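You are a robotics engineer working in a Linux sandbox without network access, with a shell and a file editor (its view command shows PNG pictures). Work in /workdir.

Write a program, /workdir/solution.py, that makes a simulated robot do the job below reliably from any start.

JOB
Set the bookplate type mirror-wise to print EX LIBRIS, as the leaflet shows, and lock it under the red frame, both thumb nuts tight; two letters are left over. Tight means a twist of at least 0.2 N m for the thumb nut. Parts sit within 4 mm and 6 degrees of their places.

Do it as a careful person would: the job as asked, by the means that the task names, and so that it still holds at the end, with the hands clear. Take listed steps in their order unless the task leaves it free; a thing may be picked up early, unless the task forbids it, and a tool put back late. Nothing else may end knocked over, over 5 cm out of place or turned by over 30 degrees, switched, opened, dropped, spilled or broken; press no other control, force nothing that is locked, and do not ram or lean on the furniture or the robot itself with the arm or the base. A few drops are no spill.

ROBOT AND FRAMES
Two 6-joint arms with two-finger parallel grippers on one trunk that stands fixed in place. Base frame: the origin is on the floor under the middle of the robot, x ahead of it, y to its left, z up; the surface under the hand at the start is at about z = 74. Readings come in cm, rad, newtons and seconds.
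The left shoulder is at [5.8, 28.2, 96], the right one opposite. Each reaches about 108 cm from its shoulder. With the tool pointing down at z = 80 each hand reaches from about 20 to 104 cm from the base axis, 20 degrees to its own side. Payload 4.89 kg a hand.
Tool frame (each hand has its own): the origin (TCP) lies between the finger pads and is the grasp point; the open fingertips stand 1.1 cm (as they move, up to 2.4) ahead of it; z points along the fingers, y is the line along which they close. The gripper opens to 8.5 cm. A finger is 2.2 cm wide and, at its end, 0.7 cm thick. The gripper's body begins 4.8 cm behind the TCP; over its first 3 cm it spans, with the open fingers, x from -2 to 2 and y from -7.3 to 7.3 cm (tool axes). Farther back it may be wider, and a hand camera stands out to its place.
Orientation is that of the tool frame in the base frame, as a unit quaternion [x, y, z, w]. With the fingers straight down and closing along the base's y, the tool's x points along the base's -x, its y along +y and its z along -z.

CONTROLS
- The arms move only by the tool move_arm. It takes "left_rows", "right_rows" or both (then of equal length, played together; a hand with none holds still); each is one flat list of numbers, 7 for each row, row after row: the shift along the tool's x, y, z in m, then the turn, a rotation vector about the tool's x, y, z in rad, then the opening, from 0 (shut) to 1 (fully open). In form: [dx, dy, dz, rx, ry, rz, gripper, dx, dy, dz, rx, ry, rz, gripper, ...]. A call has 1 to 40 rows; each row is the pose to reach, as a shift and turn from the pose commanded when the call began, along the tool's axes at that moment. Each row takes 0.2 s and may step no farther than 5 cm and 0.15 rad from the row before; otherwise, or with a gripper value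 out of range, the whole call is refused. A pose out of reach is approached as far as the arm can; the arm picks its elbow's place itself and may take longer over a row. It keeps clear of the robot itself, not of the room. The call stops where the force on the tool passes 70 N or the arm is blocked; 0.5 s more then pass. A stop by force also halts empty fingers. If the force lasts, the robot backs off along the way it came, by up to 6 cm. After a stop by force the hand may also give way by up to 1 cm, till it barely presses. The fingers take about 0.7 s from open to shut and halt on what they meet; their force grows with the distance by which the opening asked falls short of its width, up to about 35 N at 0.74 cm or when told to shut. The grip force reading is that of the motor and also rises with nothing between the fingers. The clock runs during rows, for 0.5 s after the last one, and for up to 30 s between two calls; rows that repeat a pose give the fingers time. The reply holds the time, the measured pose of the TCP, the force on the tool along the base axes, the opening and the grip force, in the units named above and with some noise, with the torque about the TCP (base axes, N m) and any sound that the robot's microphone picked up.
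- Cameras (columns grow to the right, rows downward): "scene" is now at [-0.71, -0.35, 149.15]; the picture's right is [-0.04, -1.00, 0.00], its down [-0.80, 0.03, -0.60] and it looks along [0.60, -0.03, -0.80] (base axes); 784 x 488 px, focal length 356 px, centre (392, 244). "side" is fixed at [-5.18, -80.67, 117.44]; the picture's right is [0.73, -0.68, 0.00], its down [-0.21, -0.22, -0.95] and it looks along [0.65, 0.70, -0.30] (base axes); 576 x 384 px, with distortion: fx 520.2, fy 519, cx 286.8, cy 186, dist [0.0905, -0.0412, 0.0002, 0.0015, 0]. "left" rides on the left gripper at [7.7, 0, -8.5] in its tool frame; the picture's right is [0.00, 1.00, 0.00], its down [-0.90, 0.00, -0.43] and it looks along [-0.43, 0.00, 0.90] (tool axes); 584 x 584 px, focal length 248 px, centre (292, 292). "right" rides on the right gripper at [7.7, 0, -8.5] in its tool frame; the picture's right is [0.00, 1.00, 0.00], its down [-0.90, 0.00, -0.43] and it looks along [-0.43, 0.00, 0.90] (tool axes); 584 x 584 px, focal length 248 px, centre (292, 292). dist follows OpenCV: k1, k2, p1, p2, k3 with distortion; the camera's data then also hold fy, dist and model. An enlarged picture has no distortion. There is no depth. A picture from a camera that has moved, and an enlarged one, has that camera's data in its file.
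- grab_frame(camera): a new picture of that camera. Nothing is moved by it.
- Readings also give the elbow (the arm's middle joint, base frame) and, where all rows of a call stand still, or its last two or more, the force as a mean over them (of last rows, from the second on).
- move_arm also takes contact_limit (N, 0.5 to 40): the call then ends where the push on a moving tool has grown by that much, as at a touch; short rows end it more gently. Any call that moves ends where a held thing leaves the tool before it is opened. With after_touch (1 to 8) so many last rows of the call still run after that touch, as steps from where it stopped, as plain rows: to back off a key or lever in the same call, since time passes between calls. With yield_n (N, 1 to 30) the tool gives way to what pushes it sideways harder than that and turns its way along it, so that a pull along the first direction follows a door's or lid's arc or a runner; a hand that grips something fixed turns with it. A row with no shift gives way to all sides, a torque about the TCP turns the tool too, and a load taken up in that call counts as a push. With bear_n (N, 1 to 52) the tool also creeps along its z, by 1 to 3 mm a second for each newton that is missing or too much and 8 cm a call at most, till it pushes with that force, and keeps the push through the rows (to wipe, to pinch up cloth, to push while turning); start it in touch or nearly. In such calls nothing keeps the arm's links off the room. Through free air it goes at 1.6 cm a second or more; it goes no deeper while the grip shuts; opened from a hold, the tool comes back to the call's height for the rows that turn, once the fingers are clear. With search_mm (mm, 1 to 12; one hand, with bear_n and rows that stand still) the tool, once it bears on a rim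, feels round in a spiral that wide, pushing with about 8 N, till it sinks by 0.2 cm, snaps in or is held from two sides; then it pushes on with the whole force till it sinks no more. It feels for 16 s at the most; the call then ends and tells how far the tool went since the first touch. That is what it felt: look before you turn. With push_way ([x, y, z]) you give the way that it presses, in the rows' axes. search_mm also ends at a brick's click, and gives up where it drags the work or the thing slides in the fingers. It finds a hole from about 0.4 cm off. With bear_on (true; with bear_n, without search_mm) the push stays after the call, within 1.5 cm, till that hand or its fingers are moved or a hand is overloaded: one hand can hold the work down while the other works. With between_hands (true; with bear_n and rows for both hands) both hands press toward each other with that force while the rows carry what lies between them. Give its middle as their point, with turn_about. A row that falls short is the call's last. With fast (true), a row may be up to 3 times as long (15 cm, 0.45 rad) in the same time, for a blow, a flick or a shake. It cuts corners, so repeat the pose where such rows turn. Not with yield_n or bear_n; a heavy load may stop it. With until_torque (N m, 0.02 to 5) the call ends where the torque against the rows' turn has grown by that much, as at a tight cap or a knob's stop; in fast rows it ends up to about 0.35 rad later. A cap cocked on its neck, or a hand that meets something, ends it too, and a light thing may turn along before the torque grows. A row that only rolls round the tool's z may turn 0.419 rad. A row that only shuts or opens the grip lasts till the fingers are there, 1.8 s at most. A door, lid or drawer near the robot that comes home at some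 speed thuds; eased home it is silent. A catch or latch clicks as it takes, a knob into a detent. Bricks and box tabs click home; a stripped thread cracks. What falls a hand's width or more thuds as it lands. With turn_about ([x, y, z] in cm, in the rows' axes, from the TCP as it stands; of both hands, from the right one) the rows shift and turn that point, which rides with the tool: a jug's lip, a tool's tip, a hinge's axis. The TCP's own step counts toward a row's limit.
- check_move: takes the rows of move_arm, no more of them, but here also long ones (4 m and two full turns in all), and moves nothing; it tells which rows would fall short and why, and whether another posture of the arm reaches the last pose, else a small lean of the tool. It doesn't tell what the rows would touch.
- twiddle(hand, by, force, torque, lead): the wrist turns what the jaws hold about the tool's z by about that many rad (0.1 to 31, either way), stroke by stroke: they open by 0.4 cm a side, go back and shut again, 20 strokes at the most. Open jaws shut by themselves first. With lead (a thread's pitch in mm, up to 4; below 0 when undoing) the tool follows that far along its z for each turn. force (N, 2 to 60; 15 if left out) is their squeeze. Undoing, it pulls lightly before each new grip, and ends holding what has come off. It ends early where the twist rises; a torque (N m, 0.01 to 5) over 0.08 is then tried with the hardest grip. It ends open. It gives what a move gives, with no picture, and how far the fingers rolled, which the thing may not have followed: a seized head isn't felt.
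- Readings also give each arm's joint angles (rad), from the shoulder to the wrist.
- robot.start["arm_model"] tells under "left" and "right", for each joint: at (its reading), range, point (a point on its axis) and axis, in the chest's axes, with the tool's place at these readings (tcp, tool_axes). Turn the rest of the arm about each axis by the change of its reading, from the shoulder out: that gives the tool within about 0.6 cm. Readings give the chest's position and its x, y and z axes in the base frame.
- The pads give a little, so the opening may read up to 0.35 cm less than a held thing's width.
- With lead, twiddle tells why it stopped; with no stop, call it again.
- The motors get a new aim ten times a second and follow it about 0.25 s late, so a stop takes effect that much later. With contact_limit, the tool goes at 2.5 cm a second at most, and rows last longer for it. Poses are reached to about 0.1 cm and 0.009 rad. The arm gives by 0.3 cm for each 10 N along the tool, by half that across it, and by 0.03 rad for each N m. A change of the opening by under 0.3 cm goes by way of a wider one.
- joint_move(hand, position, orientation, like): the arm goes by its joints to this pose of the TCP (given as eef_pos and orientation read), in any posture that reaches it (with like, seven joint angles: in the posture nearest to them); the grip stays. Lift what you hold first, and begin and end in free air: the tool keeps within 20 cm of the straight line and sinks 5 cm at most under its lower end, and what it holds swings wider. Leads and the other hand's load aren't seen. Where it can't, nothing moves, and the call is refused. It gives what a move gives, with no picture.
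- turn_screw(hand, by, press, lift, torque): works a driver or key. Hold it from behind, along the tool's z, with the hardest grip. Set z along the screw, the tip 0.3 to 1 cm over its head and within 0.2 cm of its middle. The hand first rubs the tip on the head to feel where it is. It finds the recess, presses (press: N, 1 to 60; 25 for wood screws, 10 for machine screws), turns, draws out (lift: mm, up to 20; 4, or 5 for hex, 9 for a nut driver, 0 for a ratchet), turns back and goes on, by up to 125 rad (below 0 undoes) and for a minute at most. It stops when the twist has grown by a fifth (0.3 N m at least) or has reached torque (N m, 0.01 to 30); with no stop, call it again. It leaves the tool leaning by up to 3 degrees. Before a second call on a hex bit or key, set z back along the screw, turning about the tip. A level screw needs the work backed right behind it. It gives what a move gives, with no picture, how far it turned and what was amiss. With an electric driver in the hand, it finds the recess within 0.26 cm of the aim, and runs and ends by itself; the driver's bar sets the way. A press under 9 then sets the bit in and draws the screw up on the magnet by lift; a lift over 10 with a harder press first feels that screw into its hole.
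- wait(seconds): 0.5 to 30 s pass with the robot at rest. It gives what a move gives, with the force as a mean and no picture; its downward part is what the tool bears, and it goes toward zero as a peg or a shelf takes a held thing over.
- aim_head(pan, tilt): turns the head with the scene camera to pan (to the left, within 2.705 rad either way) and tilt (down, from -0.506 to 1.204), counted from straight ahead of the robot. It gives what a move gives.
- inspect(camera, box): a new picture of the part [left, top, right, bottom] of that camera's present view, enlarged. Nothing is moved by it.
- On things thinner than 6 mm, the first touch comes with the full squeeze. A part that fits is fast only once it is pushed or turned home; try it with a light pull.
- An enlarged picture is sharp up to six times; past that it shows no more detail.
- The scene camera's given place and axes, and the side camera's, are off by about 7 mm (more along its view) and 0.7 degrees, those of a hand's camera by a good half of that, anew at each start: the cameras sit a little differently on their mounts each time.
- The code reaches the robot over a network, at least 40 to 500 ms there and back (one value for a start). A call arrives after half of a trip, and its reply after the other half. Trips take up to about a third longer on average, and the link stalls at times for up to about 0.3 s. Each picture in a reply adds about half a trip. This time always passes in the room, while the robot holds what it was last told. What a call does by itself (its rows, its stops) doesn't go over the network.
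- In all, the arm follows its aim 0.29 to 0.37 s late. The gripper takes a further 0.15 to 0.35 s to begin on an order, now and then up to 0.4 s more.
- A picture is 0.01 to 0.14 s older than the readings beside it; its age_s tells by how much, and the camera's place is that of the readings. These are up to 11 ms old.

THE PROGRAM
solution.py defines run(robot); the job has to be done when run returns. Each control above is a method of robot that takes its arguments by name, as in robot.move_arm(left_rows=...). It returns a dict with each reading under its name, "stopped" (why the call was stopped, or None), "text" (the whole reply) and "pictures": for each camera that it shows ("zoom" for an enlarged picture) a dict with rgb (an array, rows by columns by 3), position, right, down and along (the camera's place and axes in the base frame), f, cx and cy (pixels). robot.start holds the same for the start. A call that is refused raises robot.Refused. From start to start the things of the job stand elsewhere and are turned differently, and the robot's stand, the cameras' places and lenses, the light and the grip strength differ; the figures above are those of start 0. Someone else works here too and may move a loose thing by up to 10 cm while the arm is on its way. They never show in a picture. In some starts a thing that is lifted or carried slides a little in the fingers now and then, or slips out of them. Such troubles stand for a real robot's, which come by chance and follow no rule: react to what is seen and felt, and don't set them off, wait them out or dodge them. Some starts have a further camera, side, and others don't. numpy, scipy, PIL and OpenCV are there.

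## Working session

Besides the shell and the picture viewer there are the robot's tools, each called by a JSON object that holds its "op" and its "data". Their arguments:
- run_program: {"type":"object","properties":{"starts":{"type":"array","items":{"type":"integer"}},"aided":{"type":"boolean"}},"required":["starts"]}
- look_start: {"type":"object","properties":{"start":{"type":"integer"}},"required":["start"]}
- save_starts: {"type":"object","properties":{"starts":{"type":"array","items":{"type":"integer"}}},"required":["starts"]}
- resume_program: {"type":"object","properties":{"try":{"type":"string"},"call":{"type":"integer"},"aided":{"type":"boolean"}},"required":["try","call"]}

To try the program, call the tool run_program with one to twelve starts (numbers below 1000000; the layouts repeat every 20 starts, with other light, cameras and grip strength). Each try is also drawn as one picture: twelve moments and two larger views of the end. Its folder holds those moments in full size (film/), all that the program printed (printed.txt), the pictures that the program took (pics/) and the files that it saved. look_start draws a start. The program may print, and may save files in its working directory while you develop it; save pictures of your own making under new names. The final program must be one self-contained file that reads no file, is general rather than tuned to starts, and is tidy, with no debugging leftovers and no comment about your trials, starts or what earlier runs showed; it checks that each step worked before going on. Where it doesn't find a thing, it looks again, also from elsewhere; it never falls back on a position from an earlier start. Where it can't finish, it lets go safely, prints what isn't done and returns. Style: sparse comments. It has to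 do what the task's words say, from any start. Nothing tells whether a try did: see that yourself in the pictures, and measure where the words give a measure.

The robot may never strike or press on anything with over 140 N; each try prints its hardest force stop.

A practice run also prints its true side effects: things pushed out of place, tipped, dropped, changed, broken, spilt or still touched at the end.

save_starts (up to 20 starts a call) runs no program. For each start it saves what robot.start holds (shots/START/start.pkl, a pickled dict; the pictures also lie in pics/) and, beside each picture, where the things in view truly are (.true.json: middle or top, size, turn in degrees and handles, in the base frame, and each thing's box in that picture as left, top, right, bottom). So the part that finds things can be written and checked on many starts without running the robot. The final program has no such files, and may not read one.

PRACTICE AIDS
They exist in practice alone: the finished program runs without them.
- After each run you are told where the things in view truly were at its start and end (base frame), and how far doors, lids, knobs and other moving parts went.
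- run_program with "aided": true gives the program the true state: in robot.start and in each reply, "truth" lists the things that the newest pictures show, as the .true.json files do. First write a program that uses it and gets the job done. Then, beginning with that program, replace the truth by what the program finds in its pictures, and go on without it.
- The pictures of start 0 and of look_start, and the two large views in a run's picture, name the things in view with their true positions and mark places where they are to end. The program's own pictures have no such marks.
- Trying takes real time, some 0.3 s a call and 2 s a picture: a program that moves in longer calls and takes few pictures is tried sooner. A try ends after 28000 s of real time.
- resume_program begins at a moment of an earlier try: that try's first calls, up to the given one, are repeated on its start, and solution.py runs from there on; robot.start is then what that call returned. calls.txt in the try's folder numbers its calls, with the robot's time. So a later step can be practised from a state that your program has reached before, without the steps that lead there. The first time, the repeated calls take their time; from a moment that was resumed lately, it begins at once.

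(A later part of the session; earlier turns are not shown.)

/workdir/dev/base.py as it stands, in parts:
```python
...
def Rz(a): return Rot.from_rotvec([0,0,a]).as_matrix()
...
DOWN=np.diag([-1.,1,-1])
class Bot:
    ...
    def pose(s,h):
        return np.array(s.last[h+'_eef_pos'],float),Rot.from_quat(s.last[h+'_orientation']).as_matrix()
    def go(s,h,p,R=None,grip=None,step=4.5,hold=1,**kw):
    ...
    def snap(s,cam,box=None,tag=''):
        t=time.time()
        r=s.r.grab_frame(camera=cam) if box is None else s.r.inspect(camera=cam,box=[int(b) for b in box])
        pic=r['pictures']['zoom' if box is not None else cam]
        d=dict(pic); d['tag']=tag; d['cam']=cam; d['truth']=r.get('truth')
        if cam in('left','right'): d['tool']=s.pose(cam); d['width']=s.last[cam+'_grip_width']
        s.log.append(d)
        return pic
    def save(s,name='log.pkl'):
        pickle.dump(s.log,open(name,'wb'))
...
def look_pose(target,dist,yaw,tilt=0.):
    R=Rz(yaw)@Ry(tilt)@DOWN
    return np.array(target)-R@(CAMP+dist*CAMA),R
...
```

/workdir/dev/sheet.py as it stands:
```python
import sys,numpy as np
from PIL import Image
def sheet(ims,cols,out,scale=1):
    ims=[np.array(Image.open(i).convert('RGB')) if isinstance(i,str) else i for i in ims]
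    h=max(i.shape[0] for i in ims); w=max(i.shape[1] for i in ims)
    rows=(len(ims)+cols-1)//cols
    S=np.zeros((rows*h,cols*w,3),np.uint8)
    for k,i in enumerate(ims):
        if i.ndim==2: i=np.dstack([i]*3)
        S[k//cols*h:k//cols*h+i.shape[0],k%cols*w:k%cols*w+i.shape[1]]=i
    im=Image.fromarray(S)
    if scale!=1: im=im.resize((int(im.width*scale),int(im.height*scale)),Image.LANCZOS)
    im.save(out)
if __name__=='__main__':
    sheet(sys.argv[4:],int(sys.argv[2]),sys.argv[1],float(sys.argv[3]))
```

View /workdir/my/s.png

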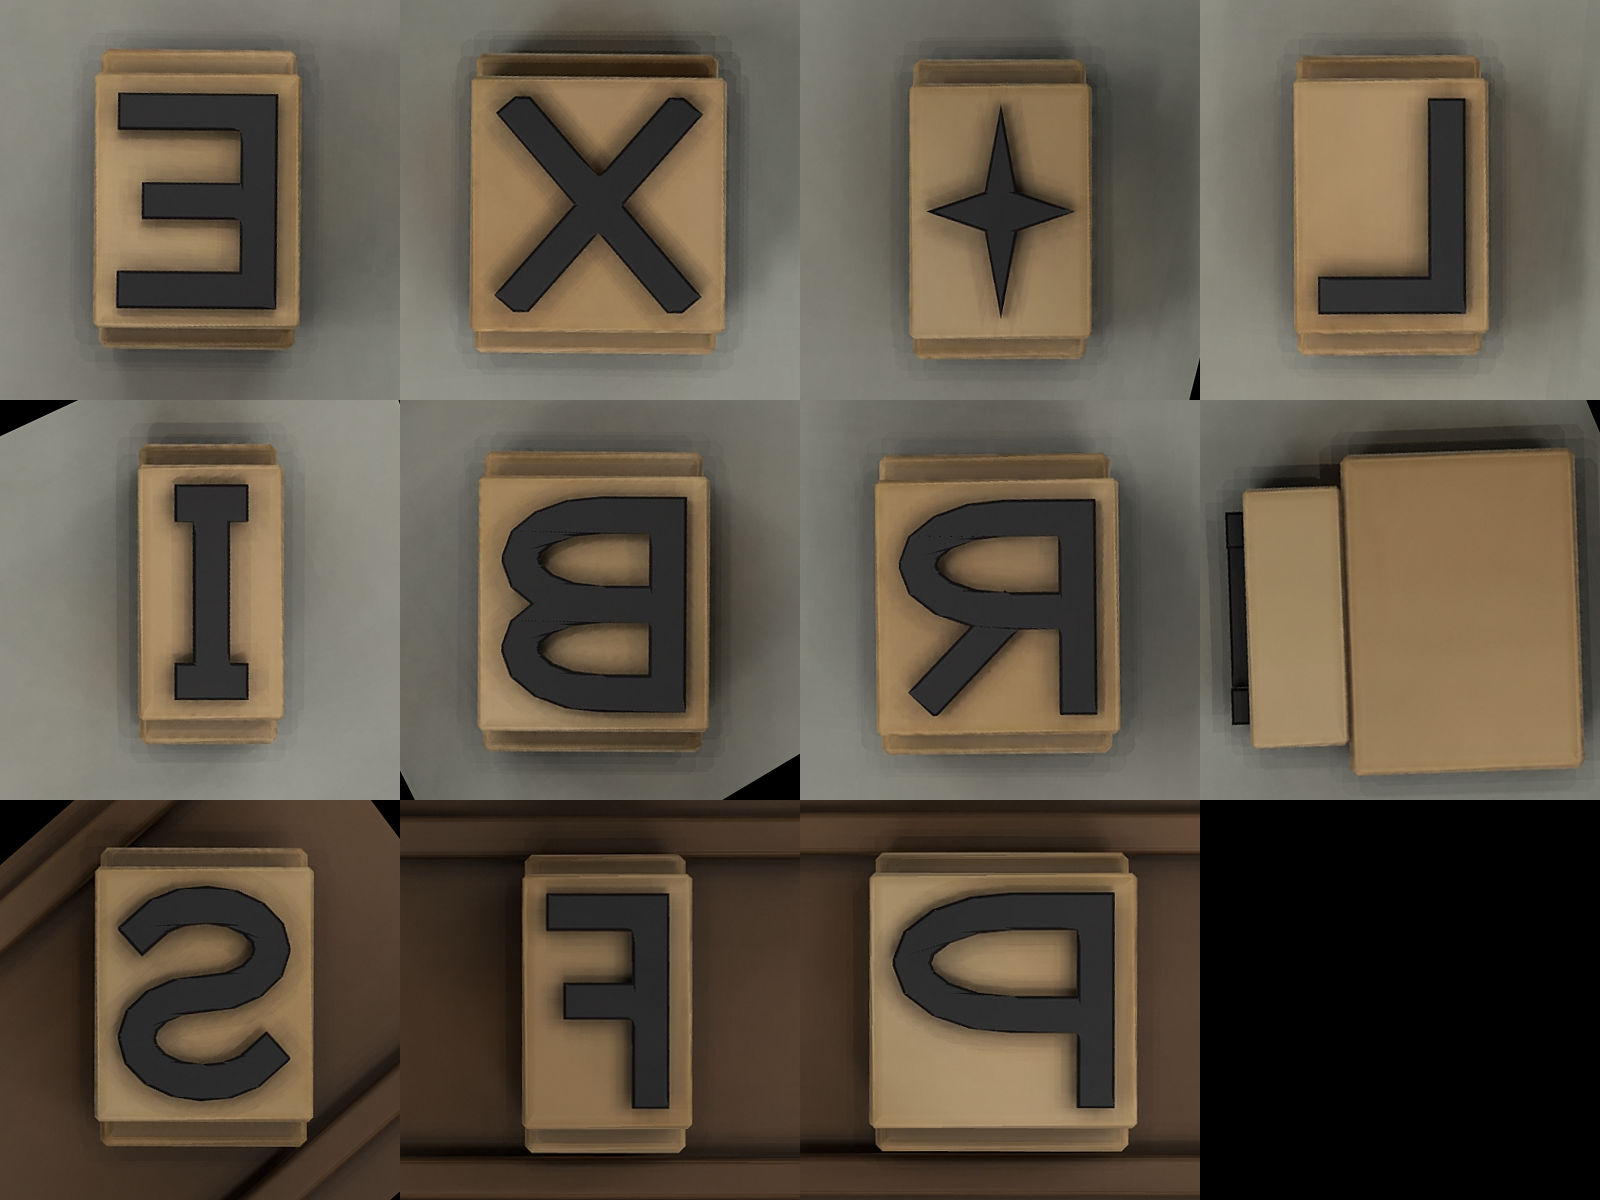

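```bash
cd /workdir
cat dev/base.py > solution.py; cat >> solution.py <<'EOF'
def fine(b,h,p,R,tol=0.05,n=4):
    b.go(h,p,R,hold=3)
    for i in range(n):
        q,Q=b.pose(h)
        if np.linalg.norm((q-p)[:2])<tol and np.linalg.norm(Rot.from_matrix(Q@R.T).as_rotvec())<0.004: break
        b.go(h,p,R,hold=2)
def rel(b,h,d,n=1,hold=1,grip=None,**kw):
    if grip is not None: b.grip[h]=grip
    rows=[]
    for i in list(range(1,n+1))+[n]*hold: rows+=[d[0]*i/n/100,d[1]*i/n/100,d[2]*i/n/100,0,0,0,b.grip[h]]
    t0=b.last['t']
    b.last=b.r.move_arm(**{h+'_rows':rows},**kw); tell(b,h,'rel %s %s'%(d,kw))
def tell(b,h,tag):
    r=b.last
    extra=[l for l in r['text'].split('\n') if not l.startswith(('t:','left_','right_','chest','head','left joints','right joints'))]
    print(tag,'t',r['t'],r[h+'_eef_pos'],r[h+'_orientation'],'F',r[h+'_force'],'M',r[h+'_moment'],'w',r[h+'_grip_width'],r[h+'_grasp_force'],'j6',r[h+'_joint angles'][6],r['stopped'],extra)
def run(robot):
    b=Bot(robot); h='right'
    b.go('left',*look_pose([42,-25,82],30,-1.57,-0.85))
    for g in(0.,0.42,0.8):
        b.go(h,[42,-25,78],DOWN,grip=g,hold=4); rel(b,h,[0,0,3],n=15,contact_limit=4); rel(b,h,[0,0,-0.5]); 
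        b.snap('left',[100,60,484,444],'grip')
    b.go(h,[42,-25,79],Rz(1.57)@DOWN,grip=0.42,hold=4); b.snap('left',[100,60,484,444],'grip')
    b.go('left',*look_pose([51.5,-9.8,78],24,-1.57,-0.6))
    A=np.array([65.7832,-51.2974]);B=np.array([64.6343,-31.5621]); c=(A+B)/2; a=np.arctan2(*(B-A)[::-1])
    R=Rz(a)@DOWN
    b.go(h,[42,-25,86],DOWN)
    b.go(h,[*c,84],R,grip=0.8); fine(b,h,np.array([*c,77.5]),R)
    rel(b,h,[0,0,0],hold=4,grip=0); rel(b,h,[0,0,-6],n=3,hold=3); b.snap('right',None,'frame held')
    bed=np.array([51.457,-9.836]); R=Rz(0.0305)@DOWN
    b.go(h,[*bed,84],R,step=3); fine(b,h,np.array([*bed,81]),R); b.snap('right',None,'frame over'); b.snap('right',[220,60,364,204],'frame over')
    rel(b,h,[0,0,3],n=15,contact_limit=8); b.snap('left',[146,146,438,438],'frame down')
    b.last=robot.wait(seconds=0.5); tell(b,h,'wait')
    rel(b,h,[0,0,0],hold=3,grip=0.8); rel(b,h,[0,0,-7],n=3); b.snap('left',[146,146,438,438],'frame down')
    N=np.array([51.571,-33.673])
    b.go(h,[*N,84],DOWN,grip=0.55); fine(b,h,np.array([*N,76.75]),DOWN)
    rel(b,h,[0,0,0],hold=4,grip=0); rel(b,h,[0,0,-7],n=3,hold=3); b.snap('right',[200,260,384,444],'nut held')
    S=bed-9.9*np.array([np.cos(0.0305),np.sin(0.0305)])
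    b.go(h,[*S,84],DOWN,step=3); fine(b,h,np.array([*S,82.2]),DOWN); b.snap('right',[200,260,384,444],'nut over')
    rel(b,h,[0,0,2],n=15,contact_limit=5); b.snap('left',[146,146,438,438],'nut down')
    b.last=robot.wait(seconds=0.5); tell(b,h,'wait')
    for i in range(4):
        t=time.time()
        b.last=robot.twiddle(hand=h,by=20,lead=1.0,torque=0.3); tell(b,h,'twiddle %.0f'%(time.time()-t)); b.snap('left',[146,146,438,438],'nut down')
        print([x for x in b.last.get('truth',[]) if 'nut' in x['name'] or 'bed' in x['name']], [k for k in b.last if not k.startswith(('left_','right_'))])
    b.save()
EOF
```

```text
(no output)
```

{"op": "run_program", "data": {"starts": [0], "aided": true}}

```text
start 0: the program ran to its end; ended at 270 s after 65 calls; force stops 0; side effects: none; picture: runs/006_start0/film.png
truly, at the start (base frame, cm): type bed middle [51.5, -9.8, 76.6], turned -178.0 degrees; letter e block middle [72.5, 18.7, 75.4], turned 99.0 degrees; letter x block middle [46.9, 27.7, 75.4], turned -7.0 degrees; star block middle [52.0, 15.4, 75.4], turned 14.0 degrees; letter l block middle [52.1, 4.4, 75.4], turned 6.0 degrees; letter i block middle [68.1, -9.3, 75.4], turned -115.0 degrees; letter b block middle [72.0, 22.9, 75.4], turned 59.0 degrees; letter r block middle [67.0, 0.2, 75.4], turned 5.0 degrees; letter i block middle [52.4, 23.7, 74.6], turned 146.0 degrees; letter s block middle [61.5, 6.9, 76.2], turned -131.0 degrees; locking frame middle [65.3, -41.4, 76.3], turned -87.0 degrees; thumb nut middle [51.6, -33.7, 74.7], turned -151.0 degrees; thumb nut middle [58.8, -31.2, 75.5], turned 45.0 degrees; letter f block middle [58.0, 19.3, 76.2], turned -90.0 degrees; letter p block middle [65.0, 21.6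, 76.2], turned -90.0 degrees; type board middle [61.5, 17.0, 74.5], turned -90.0 degrees
truly, at the end (base frame, cm): type bed middle [51.4, -9.9, 76.6], turned -178.0 degrees; letter e block middle [72.5, 18.7, 75.4], turned 99.0 degrees; letter x block middle [46.9, 27.7, 75.4], turned -7.0 degrees; star block middle [52.0, 15.4, 75.4], turned 14.0 degrees; letter l block middle [52.1, 4.4, 75.4], turned 6.0 degrees; letter i block middle [68.1, -9.3, 75.4], turned -115.0 degrees; letter b block middle [72.0, 22.9, 75.4], turned 59.0 degrees; letter r block middle [67.0, 0.2, 75.4], turned 5.0 degrees; letter i block middle [52.4, 23.7, 74.6], turned 146.0 degrees; letter s block middle [61.5, 6.9, 76.2], turned -131.0 degrees; locking frame middle [51.5, -9.9, 77.6], turned -178.0 degrees; thumb nut middle [41.6, -10.2, 78.7], turned 177.0 degrees; thumb nut middle [58.8, -31.2, 75.5], turned 45.0 degrees; letter f block middle [58.0, 19.3, 76.2], turned -90.0 degrees; type board middle [61.5, 17.0, 74.5], turned -90.0 degrees; letter p block middle [65.0, 21.6, 76.2], turned -90.0 degrees
1.5], 'yaw': 45.0, 'tilt': 0, 'foot_top_z': [74.8, 76.3]}] ['stopped', 'text', 't', 'chest position', 'chest axes', 'head pan, tilt', 'fingers rolled', 'strokes', 'truth', 'pictures']
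twiddle 107 t 219.6 [41.6, -10.15, 80.95] [0.906, 0.422, 0.001, -0.004] F [-0.1, 0.4, -0.9] M [-0.01, 0.01, 0.0] w 3.93 0.1 j6 2.71 None ['fingers rolled: 15.708', 'strokes: 6']
[{'name': 'type bed', 'centre': [51.5, -9.9, 76.6], 'size': [23.2, 7.0, 5.1], 'yaw': -178.0, 'tilt': 0, 'foot_top_z': [74.0, 79.1]}, {'name': 'thumb nut', 'centre': [41.6, -10.2, 78.7], 'size': [2.8, 2.8, 1.5], 'yaw': 73.0, 'tilt': 0, 'foot_top_z': [78.0, 79.5]}, {'name': 'thumb nut', 'centre': [58.8, -31.2, 75.5], 'size': [2.8, 2.8, 1.5], 'yaw': 45.0, 'tilt': 0, 'foot_top_z': [74.8, 76.3]}] ['stopped', 'text', 't', 'chest position', 'chest axes', 'head pan, tilt', 'fingers rolled', 'strokes', 'truth', 'pictures']
twiddle 49 t 257.0 [41.57, -10.17, 80.92] [-0.199, 0.98, 0.004, 0.004] F [-0.3, -1.1, 0.1] M [0.02, -0.01, 0.01] w 4.0 0.1 j6 0.042 the twist at the wrist rose to the torque asked for ['fingers rolled: 4.049', 'strokes: 4', 'stopped: the twist at the wrist rose to the torque asked for']
[{'name': 'type bed', 'centre': [51.5, -9.9, 76.6], 'size': [23.2, 7.0, 5.1], 'yaw': -178.0, 'tilt': 0, 'foot_top_z': [74.0, 79.1]}, {'name': 'thumb nut', 'centre': [41.6, -10.2, 78.7], 'size': [2.8, 2.8, 1.5], 'yaw': -180.0, 'tilt': 0, 'foot_top_z': [77.9, 79.4]}, {'name': 'thumb nut', 'centre': [58.8, -31.2, 75.5], 'size': [2.8, 2.8, 1.5], 'yaw': 45.0, 'tilt': 0, 'foot_top_z': [74.8, 76.3]}] ['stopped', 'text', 't', 'chest position', 'chest axes', 'head pan, tilt', 'fingers rolled', 'strokes', 'truth', 'pictures']
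twiddle 21 t 270.1 [41.57, -10.17, 80.93] [-0.172, 0.985, 0.003, 0.005] F [0.1, -0.8, 0.2] M [0.01, -0.01, 0.04] w 3.95 0.0 j6 0.096 the twist at the wrist rose to the torque asked for ['fingers rolled: 0.0', 'strokes: 2', 'stopped: the twist at the wrist rose to the torque asked for']
[{'name': 'type bed', 'centre': [51.4, -9.9, 76.6], 'size': [23.2, 7.0, 5.1], 'yaw': -178.0, 'tilt': 0, 'foot_top_z': [74.0, 79.1]}, {'name': 'thumb nut', 'centre': [41.6, -10.2, 78.7], 'size': [2.8, 2.8, 1.5], 'yaw': 177.0, 'tilt': 0, 'foot_top_z': [77.9, 79.4]}, {'name': 'thumb nut', 'centre': [58.8, -31.2, 75.5], 'size': [2.8, 2.8, 1.5], 'yaw': 45.0, 'tilt': 0, 'foot_top_z': [74.8, 76.3]}] ['stopped', 'text', 't', 'chest position', 'chest axes', 'head pan, tilt', 'fingers rolled', 'strokes', 'truth', 'pictures']
```

```bash
cd /workdir; cat runs/006_start0/printed.txt | cut -c1-700; python3 - <<'EOF'
import pickle,sys
sys.path.insert(0,'dev')
from sheet import sheet
L=pickle.load(open('runs/006_start0/log.pkl','rb'))
sheet([d['rgb'] for d in L],4,'my/s.png',0.75)
EOF
```

```text
left go [41.99 -7.6  90.36] err [-0.036  0.022 -0.022] [ 0.0036 -0.0013 -0.0002] stop None w 8.5 F [-0.5, 0.0, 0.4] t 3.6 real 4.5
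right go [ 42 -25  78] err [-0.12  0.02 -0.04] [-0.002 -0.002  0.   ] stop None w 0.01 F [-0.3, -0.1, 0.3] t 6.5 real 3.6
rel [0, 0, 3] {'contact_limit': 4} t 9.1 [42.0, -24.95, 76.4] [0.0, 1.0, -0.001, 0.001] F [0.8, 0.9, 0.2] M [0.01, 0.0, 0.04] w 0.01 28.0 j6 0.099 stopped in row 11 (right hand): the force on the tool changed by as much as was asked; the commanded pose now lies on the row's line, as far along as the tool got ["stopped in row 11 (right hand): the force on the tool changed by as much as was asked; the commanded pose now lies on the row's line, as far along as the tool got"]
rel [0, 0, -0.5] {} t 10.3 [41.97, -24.97, 76.87] [0.0, 1.0, -0.001, 0.001] F [0.2, 0.2, 0.9] M [-0.01, -0.05, 0.02] w 0.01 27.9 j6 0.099 None []
right go [ 42 -25  78] err [-0.03 -0.05  0.02] [-0.002 -0.002  0.   ] stop None w 3.61 F [-0.3, -0.6, -0.1] t 12.1 real 2.4
rel [0, 0, 3] {'contact_limit': 4} t 14.8 [42.02, -25.06, 76.32] [0.0, 1.0, 0.0, 0.001] F [0.4, 0.1, 1.0] M [-0.01, -0.03, -0.02] w 3.61 0.1 j6 0.098 stopped in row 11 (right hand): the force on the tool changed by as much as was asked; the commanded pose now lies on the row's line, as far along as the tool got ["stopped in row 11 (right hand): the force on the tool changed by as much as was asked; the commanded pose now lies on the row's line, as far along as the tool got"]
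rel [0, 0, -0.5] {} t 15.9 [41.99, -25.04, 76.83] [0.0, 1.0, -0.001, 0.001] F [-0.6, -1.0, -0.8] M [-0.01, 0.0, -0.01] w 3.61 0.0 j6 0.098 None []
right go [ 42 -25  78] err [-0.01  0.02 -0.02] [0.006 0.002 0.   ] stop None w 6.8 F [0.4, 0.1, 0.0] t 17.7 real 2.2
rel [0, 0, 3] {'contact_limit': 4} t 20.9 [41.95, -24.95, 75.71] [0.0, 1.0, 0.002, -0.001] F [-0.2, 0.4, 0.2] M [-0.02, 0.0, 0.03] w 6.8 0.1 j6 0.096 stopped in row 13 (right hand): the force on the tool changed by as much as was asked; the commanded pose now lies on the row's line, as far along as the tool got ["stopped in row 13 (right hand): the force on the tool changed by as much as was asked; the commanded pose now lies on the row's line, as far along as the tool got"]
rel [0, 0, -0.5] {} t 22.1 [41.93, -24.96, 76.22] [0.0, 1.0, 0.003, -0.001] F [0.4, 0.1, 0.2] M [-0.02, 0.0, -0.02] w 6.8 0.0 j6 0.096 None []
right go [ 42 -25  79] err [ 0.05 -0.04  0.05] [-0.     -0.0028 -0.0006] stop None w 3.59 F [-0.2, 0.0, -0.3] t 26.1 real 4.0
left go [51.49 -0.2  87.39] err [-0.102  0.08   0.038] [-0.0046  0.0041 -0.0021] stop None w 8.5 F [0.5, -0.7, 0.0] t 27.7 real 1.7
right go [ 42 -25  86] err [0.11 0.12 0.07] [-0.004  0.002  0.   ] stop None w 3.59 F [-0.3, 0.0, 0.2] t 31.0 real 3.9
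right go [ 65.21 -41.43  84.  ] err [-0.009 -0.08  -0.1  ] [0.     0.     0.0012] stop None w 6.79 F [-0.3, -0.2, -0.3] t 34.3 real 3.6
right go [ 65.21 -41.43  77.5 ] err [ 0.081  0.06  -0.17 ] [0.     0.     0.0012] stop None w 6.79 F [0.6, 0.6, -0.2] t 36.0 real 2.0
right go [ 65.21 -41.43  77.5 ] err [-0.029  0.06   0.05 ] [ 0.      0.     -0.0001] stop None w 6.79 F [0.3, 0.5, -0.8] t 37.3 real 1.8
right go [ 65.21 -41.43  77.5 ] err [-0.019 -0.04   0.06 ] [ 0.      0.     -0.0001] stop None w 6.79 F [-0.5, 0.0, -0.2] t 38.6 real 1.4
rel [0, 0, 0] {} t 41.0 [65.2, -41.47, 77.58] [0.728, -0.686, 0.0, 0.0] F [0.3, 0.1, 3.5] M [0.14, 0.01, 0.0] w 5.02 34.5 j6 -1.848 None []
rel [0, 0, -6] {} t 42.9 [65.16, -41.46, 83.55] [0.727, -0.687, 0.0, 0.0] F [0.1, 0.3, -1.1] M [-0.02, 0.01, 0.04] w 5.02 34.6 j6 -1.848 None []
right go [51.46 -9.84 84.  ] err [-0.027 -0.084  0.03 ] [ 0.004   0.0021 -0.0025] stop None w 5.02 F [0.0, 0.9, -1.8] t 46.5 real 5.1
right go [51.46 -9.84 81.  ] err [-0.027  0.026  0.1  ] [ 0.004   0.0021 -0.0005] stop None w 5.02 F [0.0, 0.0, -0.7] t 48.0 real 3.0
right go [51.46 -9.84 81.  ] err [ 0.053  0.016 -0.05 ] [-0.006   0.0019 -0.0005] stop None w 5.02 F [-0.5, -0.7, -1.7] t 49.3 real 2.0
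right go [51.46 -9.84 81.  ] err [-0.027 -0.064 -0.02 ] [ 0.0001 -0.006   0.0055] stop None w 5.02 F [0.2, 0.3, -0.2] t 50.6 real 2.1
right go [51.46 -9.84 81.  ] err [-0.037  0.046  0.05 ] [-0.0001  0.004  -0.0025] stop None w 5.02 F [-1.1, -0.7, -1.0] t 51.9 real 2.1
right go [51.46 -9.84 81.  ] err [ 0.073 -0.054  0.01 ] [-0.0001  0.004  -0.0025] stop None w 5.02 F [-0.1, 0.5, -0.2] t 53.3 real 2.5
rel [0, 0, 3] {'contact_limit': 8} t 56.8 [51.55, -9.87, 78.89] [-0.014, 1.0, 0.0, 0.001] F [-1.5, -0.6, 1.8] M [0.02, -0.35, -0.04] w 5.02 34.9 j6 0.344 stopped in row 14 (right hand): the force on the tool changed by as much as was asked; the commanded pose now lies on the row's line, as far along as the tool got ["stopped in row 14 (right hand): the force on the tool changed by as much as was asked; the commanded pose now lies on the row's line, as far along as the tool got"]
wait t 58.0 [51.54, -9.87, 78.89] [-0.014, 1.0, 0.0, 0.002] F [0.1, 0.1, -0.9] M [0.01, 0.03, -0.02] w 5.02 34.2 j6 0.344 None []
rel [0, 0, 0] {} t 59.9 [51.54, -9.92, 78.88] [-0.014, 1.0, 0.0, 0.002] F [-0.4, -1.0, 0.1] M [-0.01, 0.0, 0.01] w 6.79 0.1 j6 0.344 None []
rel [0, 0, -7] {} t 61.4 [51.52, -9.96, 85.84] [-0.014, 1.0, 0.0, 0.002] F [-0.7, 0.3, 0.3] M [0.01, 0.03, -0.03] w 6.79 0.1 j6 0.344 None []
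right go [ 51.57 -33.67  84.  ] err [0.019 0.093 0.14 ] [0.    0.002 0.004] stop None w 4.73 F [0.1, -0.4, 0.1] t 63.6 real 2.7
right go [ 51.57 -33.67  76.75] err [ 0.019 -0.127 -0.04 ] [0.    0.002 0.004] stop None w 4.73 F [0.5, 0.2, -0.1] t 65.3 real 2.6
right go [ 51.57 -33.67  76.75] err [ 0.019  0.093 -0.06 ] [ 0.     0.002 -0.006] stop None w 4.73 F [0.5, 0.7, -0.7] t 66.6 real 1.3
right go [ 51.57 -33.67  76.75] err [ 0.029 -0.007 -0.06 ] [-0.002 -0.004  0.   ] stop None w 4.73 F [0.1, 0.0, 0.6] t 67.9 real 1.2
right go [ 51.57 -33.67  76.75] err [0.009 0.013 0.03 ] [-0.002 -0.004  0.   ] stop None w 4.73 F [0.5, 0.7, 1.1] t 69.2 real 1.3
right go [ 51.57 -33.67  76.75] err [-0.081  0.013  0.04 ] [0.    0.006 0.   ] stop None w 4.73 F [0.2, -0.3, -0.7] t 70.6 real 2.1
rel [0, 0, 0] {} t 72.9 [51.49, -33.66, 76.79] [0.0, 1.0, 0.0, -0.003] F [-0.5, 0.0, -0.4] M [-0.02, 0.04, 0.01] w 2.66 34.9 j6 -0.112 None []
rel [0, 0, -7] {} t 74.8 [51.56, -33.54, 83.71] [0.0, 1.0, 0.0, -0.003] F [-0.4, 0.1, 0.1] M [-0.01, -0.01, -0.02] w 2.66 34.6 j6 -0.11 None []
right go [ 41.56 -10.14  84.  ] err [ 0.178 -0.052  0.17 ] [0.006 0.004 0.   ] stop None w 2.66 F [0.1, -0.2, -1.2] t 77.6 real 4.4
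right go [ 41.56 -10.14  82.2 ] err [-0.042 -0.042 -0.06 ] [-0.006 -0.006  0.   ] stop None w 2.66 F [0.2, 0.0, -1.1] t 79.1 real 2.7
right go [ 41.56 -10.14  82.2 ] err [-0.032  0.028  0.01 ] [0.006 0.002 0.   ] stop None w 2.66 F [0.5, -0.2, -0.3] t 80.4 real 1.9
right go [ 41.56 -10.14  82.2 ] err [-0.042 -0.052 -0.01 ] [-0.004  0.004  0.   ] stop None w 2.66 F [-0.9, 0.4, 0.0] t 81.7 real 2.6
right go [ 41.56 -10.14  82.2 ] err [-0.032  0.048 -0.02 ] [ 0.006 -0.008  0.   ] stop None w 2.66 F [-0.2, 0.2, -0.5] t 83.0 real 2.3
right go [ 41.56 -10.14  82.2 ] err [-0.032 -0.072  0.06 ] [-0.004  0.004  0.   ] stop None w 2.66 F [0.7, 0.3, -0.2] t 84.3 real 2.4
rel [0, 0, 2] {'contact_limit': 5} t 86.8 [41.49, -10.15, 81.32] [0.0, 1.0, -0.002, -0.002] F [-0.2, 0.5, -0.4] M [-0.02, 0.04, -0.01] w 2.59 34.8 j6 0.449 stopped in row 9 (right hand): the force on the tool changed by as much as was asked; the commanded pose now lies on the row's line, as far along as the tool got ["stopped in row 9 (right hand): the force on the tool changed by as much as was asked; the commanded pose now lies on the row's line, as far along as the tool got"]
wait t 87.9 [41.49, -10.15, 81.32] [0.0, 1.0, -0.002, -0.002] F [0.2, 0.5, 0.2] M [-0.02, 0.02, -0.01] w 2.59 34.5 j6 0.449 None []
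twiddle 110 t 154.4 [41.59, -10.21, 81.13] [0.907, 0.421, 0.0, -0.007] F [0.0, 1.0, 0.1] M [0.0, -0.01, 0.01] w 3.93 0.1 j6 2.709 None ['fingers rolled: 17.977', 'strokes: 7']
[{'name': 'type bed', 'centre': [51.5, -9.9, 76.6], 'size': [23.2, 7.0, 5.1], 'yaw': -178.0, 'tilt': 0, 'foot_top_z': [74.0, 79.1]}, {'name': 'thumb nut', 'centre': [41.6, -10.2, 79.0], 'size': [2.8, 2.8, 1.5], 'yaw': -108.0, 'tilt': 0, 'foot_top_z': [78.2, 79.7]}, {'name': 'thumb nut', 'centre': [58.8, -31.2, 75.5], 'size': [2.8, 2.8, 1.5], 'yaw': 45.0, 'tilt': 0, 'foot_top_z': [74.8, 76.3]}] ['stopped', 'text', 't', 'chest position', 'chest axes', 'head pan, tilt', 'fingers rolled', 'strokes', 'truth', 'pictures']
twiddle 107 t 219.6 [41.6, -10.15, 80.95] [0.906, 0.422, 0.001, -0.004] F [-0.1, 0.4, -0.9] M [-0.01, 0.01, 0.0] w 3.93 0.1 j6 2.71 None ['fingers rolled: 15.708', 'strokes: 6']
[{'name': 'type bed', 'centre': [51.5, -9.9, 76.6], 'size': [23.2, 7.0, 5.1], 'yaw': -178.0, 'tilt': 0, 'foot_top_z': [74.0, 79.1]}, {'name': 'thumb nut', 'centre': [41.6, -10.2, 78.7], 'size': [2.8, 2.8, 1.5], 'yaw': 73.0, 'tilt': 0, 'foot_top_z': [78.0, 79.5]}, {'name': 'thumb nut', 'centre': [58.8, -31.2, 75.5], 'size': [2.8, 2.8, 1.5], 'yaw': 45.0, 'tilt': 0, 'foot_top_z': [74.8, 76.3]}] ['stopped', 'text', 't', 'chest position', 'chest axes', 'head pan, tilt', 'fingers rolled', 'strokes', 'truth', 'pictures']
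twiddle 49 t 257.0 [41.57, -10.17, 80.92] [-0.199, 0.98, 0.004, 0.004] F [-0.3, -1.1, 0.1] M [0.02, -0.01, 0.01] w 4.0 0.1 j6 0.042 the twist at the wrist rose to the torque asked for ['fingers rolled: 4.049', 'strokes: 4', 'stopped: the twist at the wrist rose to the torque asked for']
[{'name': 'type bed', 'centre': [51.5, -9.9, 76.6], 'size': [23.2, 7.0, 5.1], 'yaw': -178.0, 'tilt': 0, 'foot_top_z': [74.0, 79.1]}, {'name': 'thumb nut', 'centre': [41.6, -10.2, 78.7], 'size': [2.8, 2.8, 1.5], 'yaw': -180.0, 'tilt': 0, 'foot_top_z': [77.9, 79.4]}, {'name': 'thumb nut', 'centre': [58.8, -31.2, 75.5], 'size': [2.8, 2.8, 1.5], 'yaw': 45.0, 'tilt': 0, 'foot_top_z': [74.8, 76.3]}] ['stopped', 'text', 't', 'chest position', 'chest axes', 'head pan, tilt', 'fingers rolled', 'strokes', 'truth', 'pictures']
twiddle 21 t 270.1 [41.57, -10.17, 80.93] [-0.172, 0.985, 0.003, 0.005] F [0.1, -0.8, 0.2] M [0.01, -0.01, 0.04] w 3.95 0.0 j6 0.096 the twist at the wrist rose to the torque asked for ['fingers rolled: 0.0', 'strokes: 2', 'stopped: the twist at the wrist rose to the torque asked for']
[{'name': 'type bed', 'centre': [51.4, -9.9, 76.6], 'size': [23.2, 7.0, 5.1], 'yaw': -178.0, 'tilt': 0, 'foot_top_z': [74.0, 79.1]}, {'name': 'thumb nut', 'centre': [41.6, -10.2, 78.7], 'size': [2.8, 2.8, 1.5], 'yaw': 177.0, 'tilt': 0, 'foot_top_z': [77.9, 79.4]}, {'name': 'thumb nut', 'centre': [58.8, -31.2, 75.5], 'size': [2.8, 2.8, 1.5], 'yaw': 45.0, 'tilt': 0, 'foot_top_z': [74.8, 76.3]}] ['stopped', 'text', 't', 'chest position', 'chest axes', 'head pan, tilt', 'fingers rolled', 'strokes', 'truth', 'pictures']
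```

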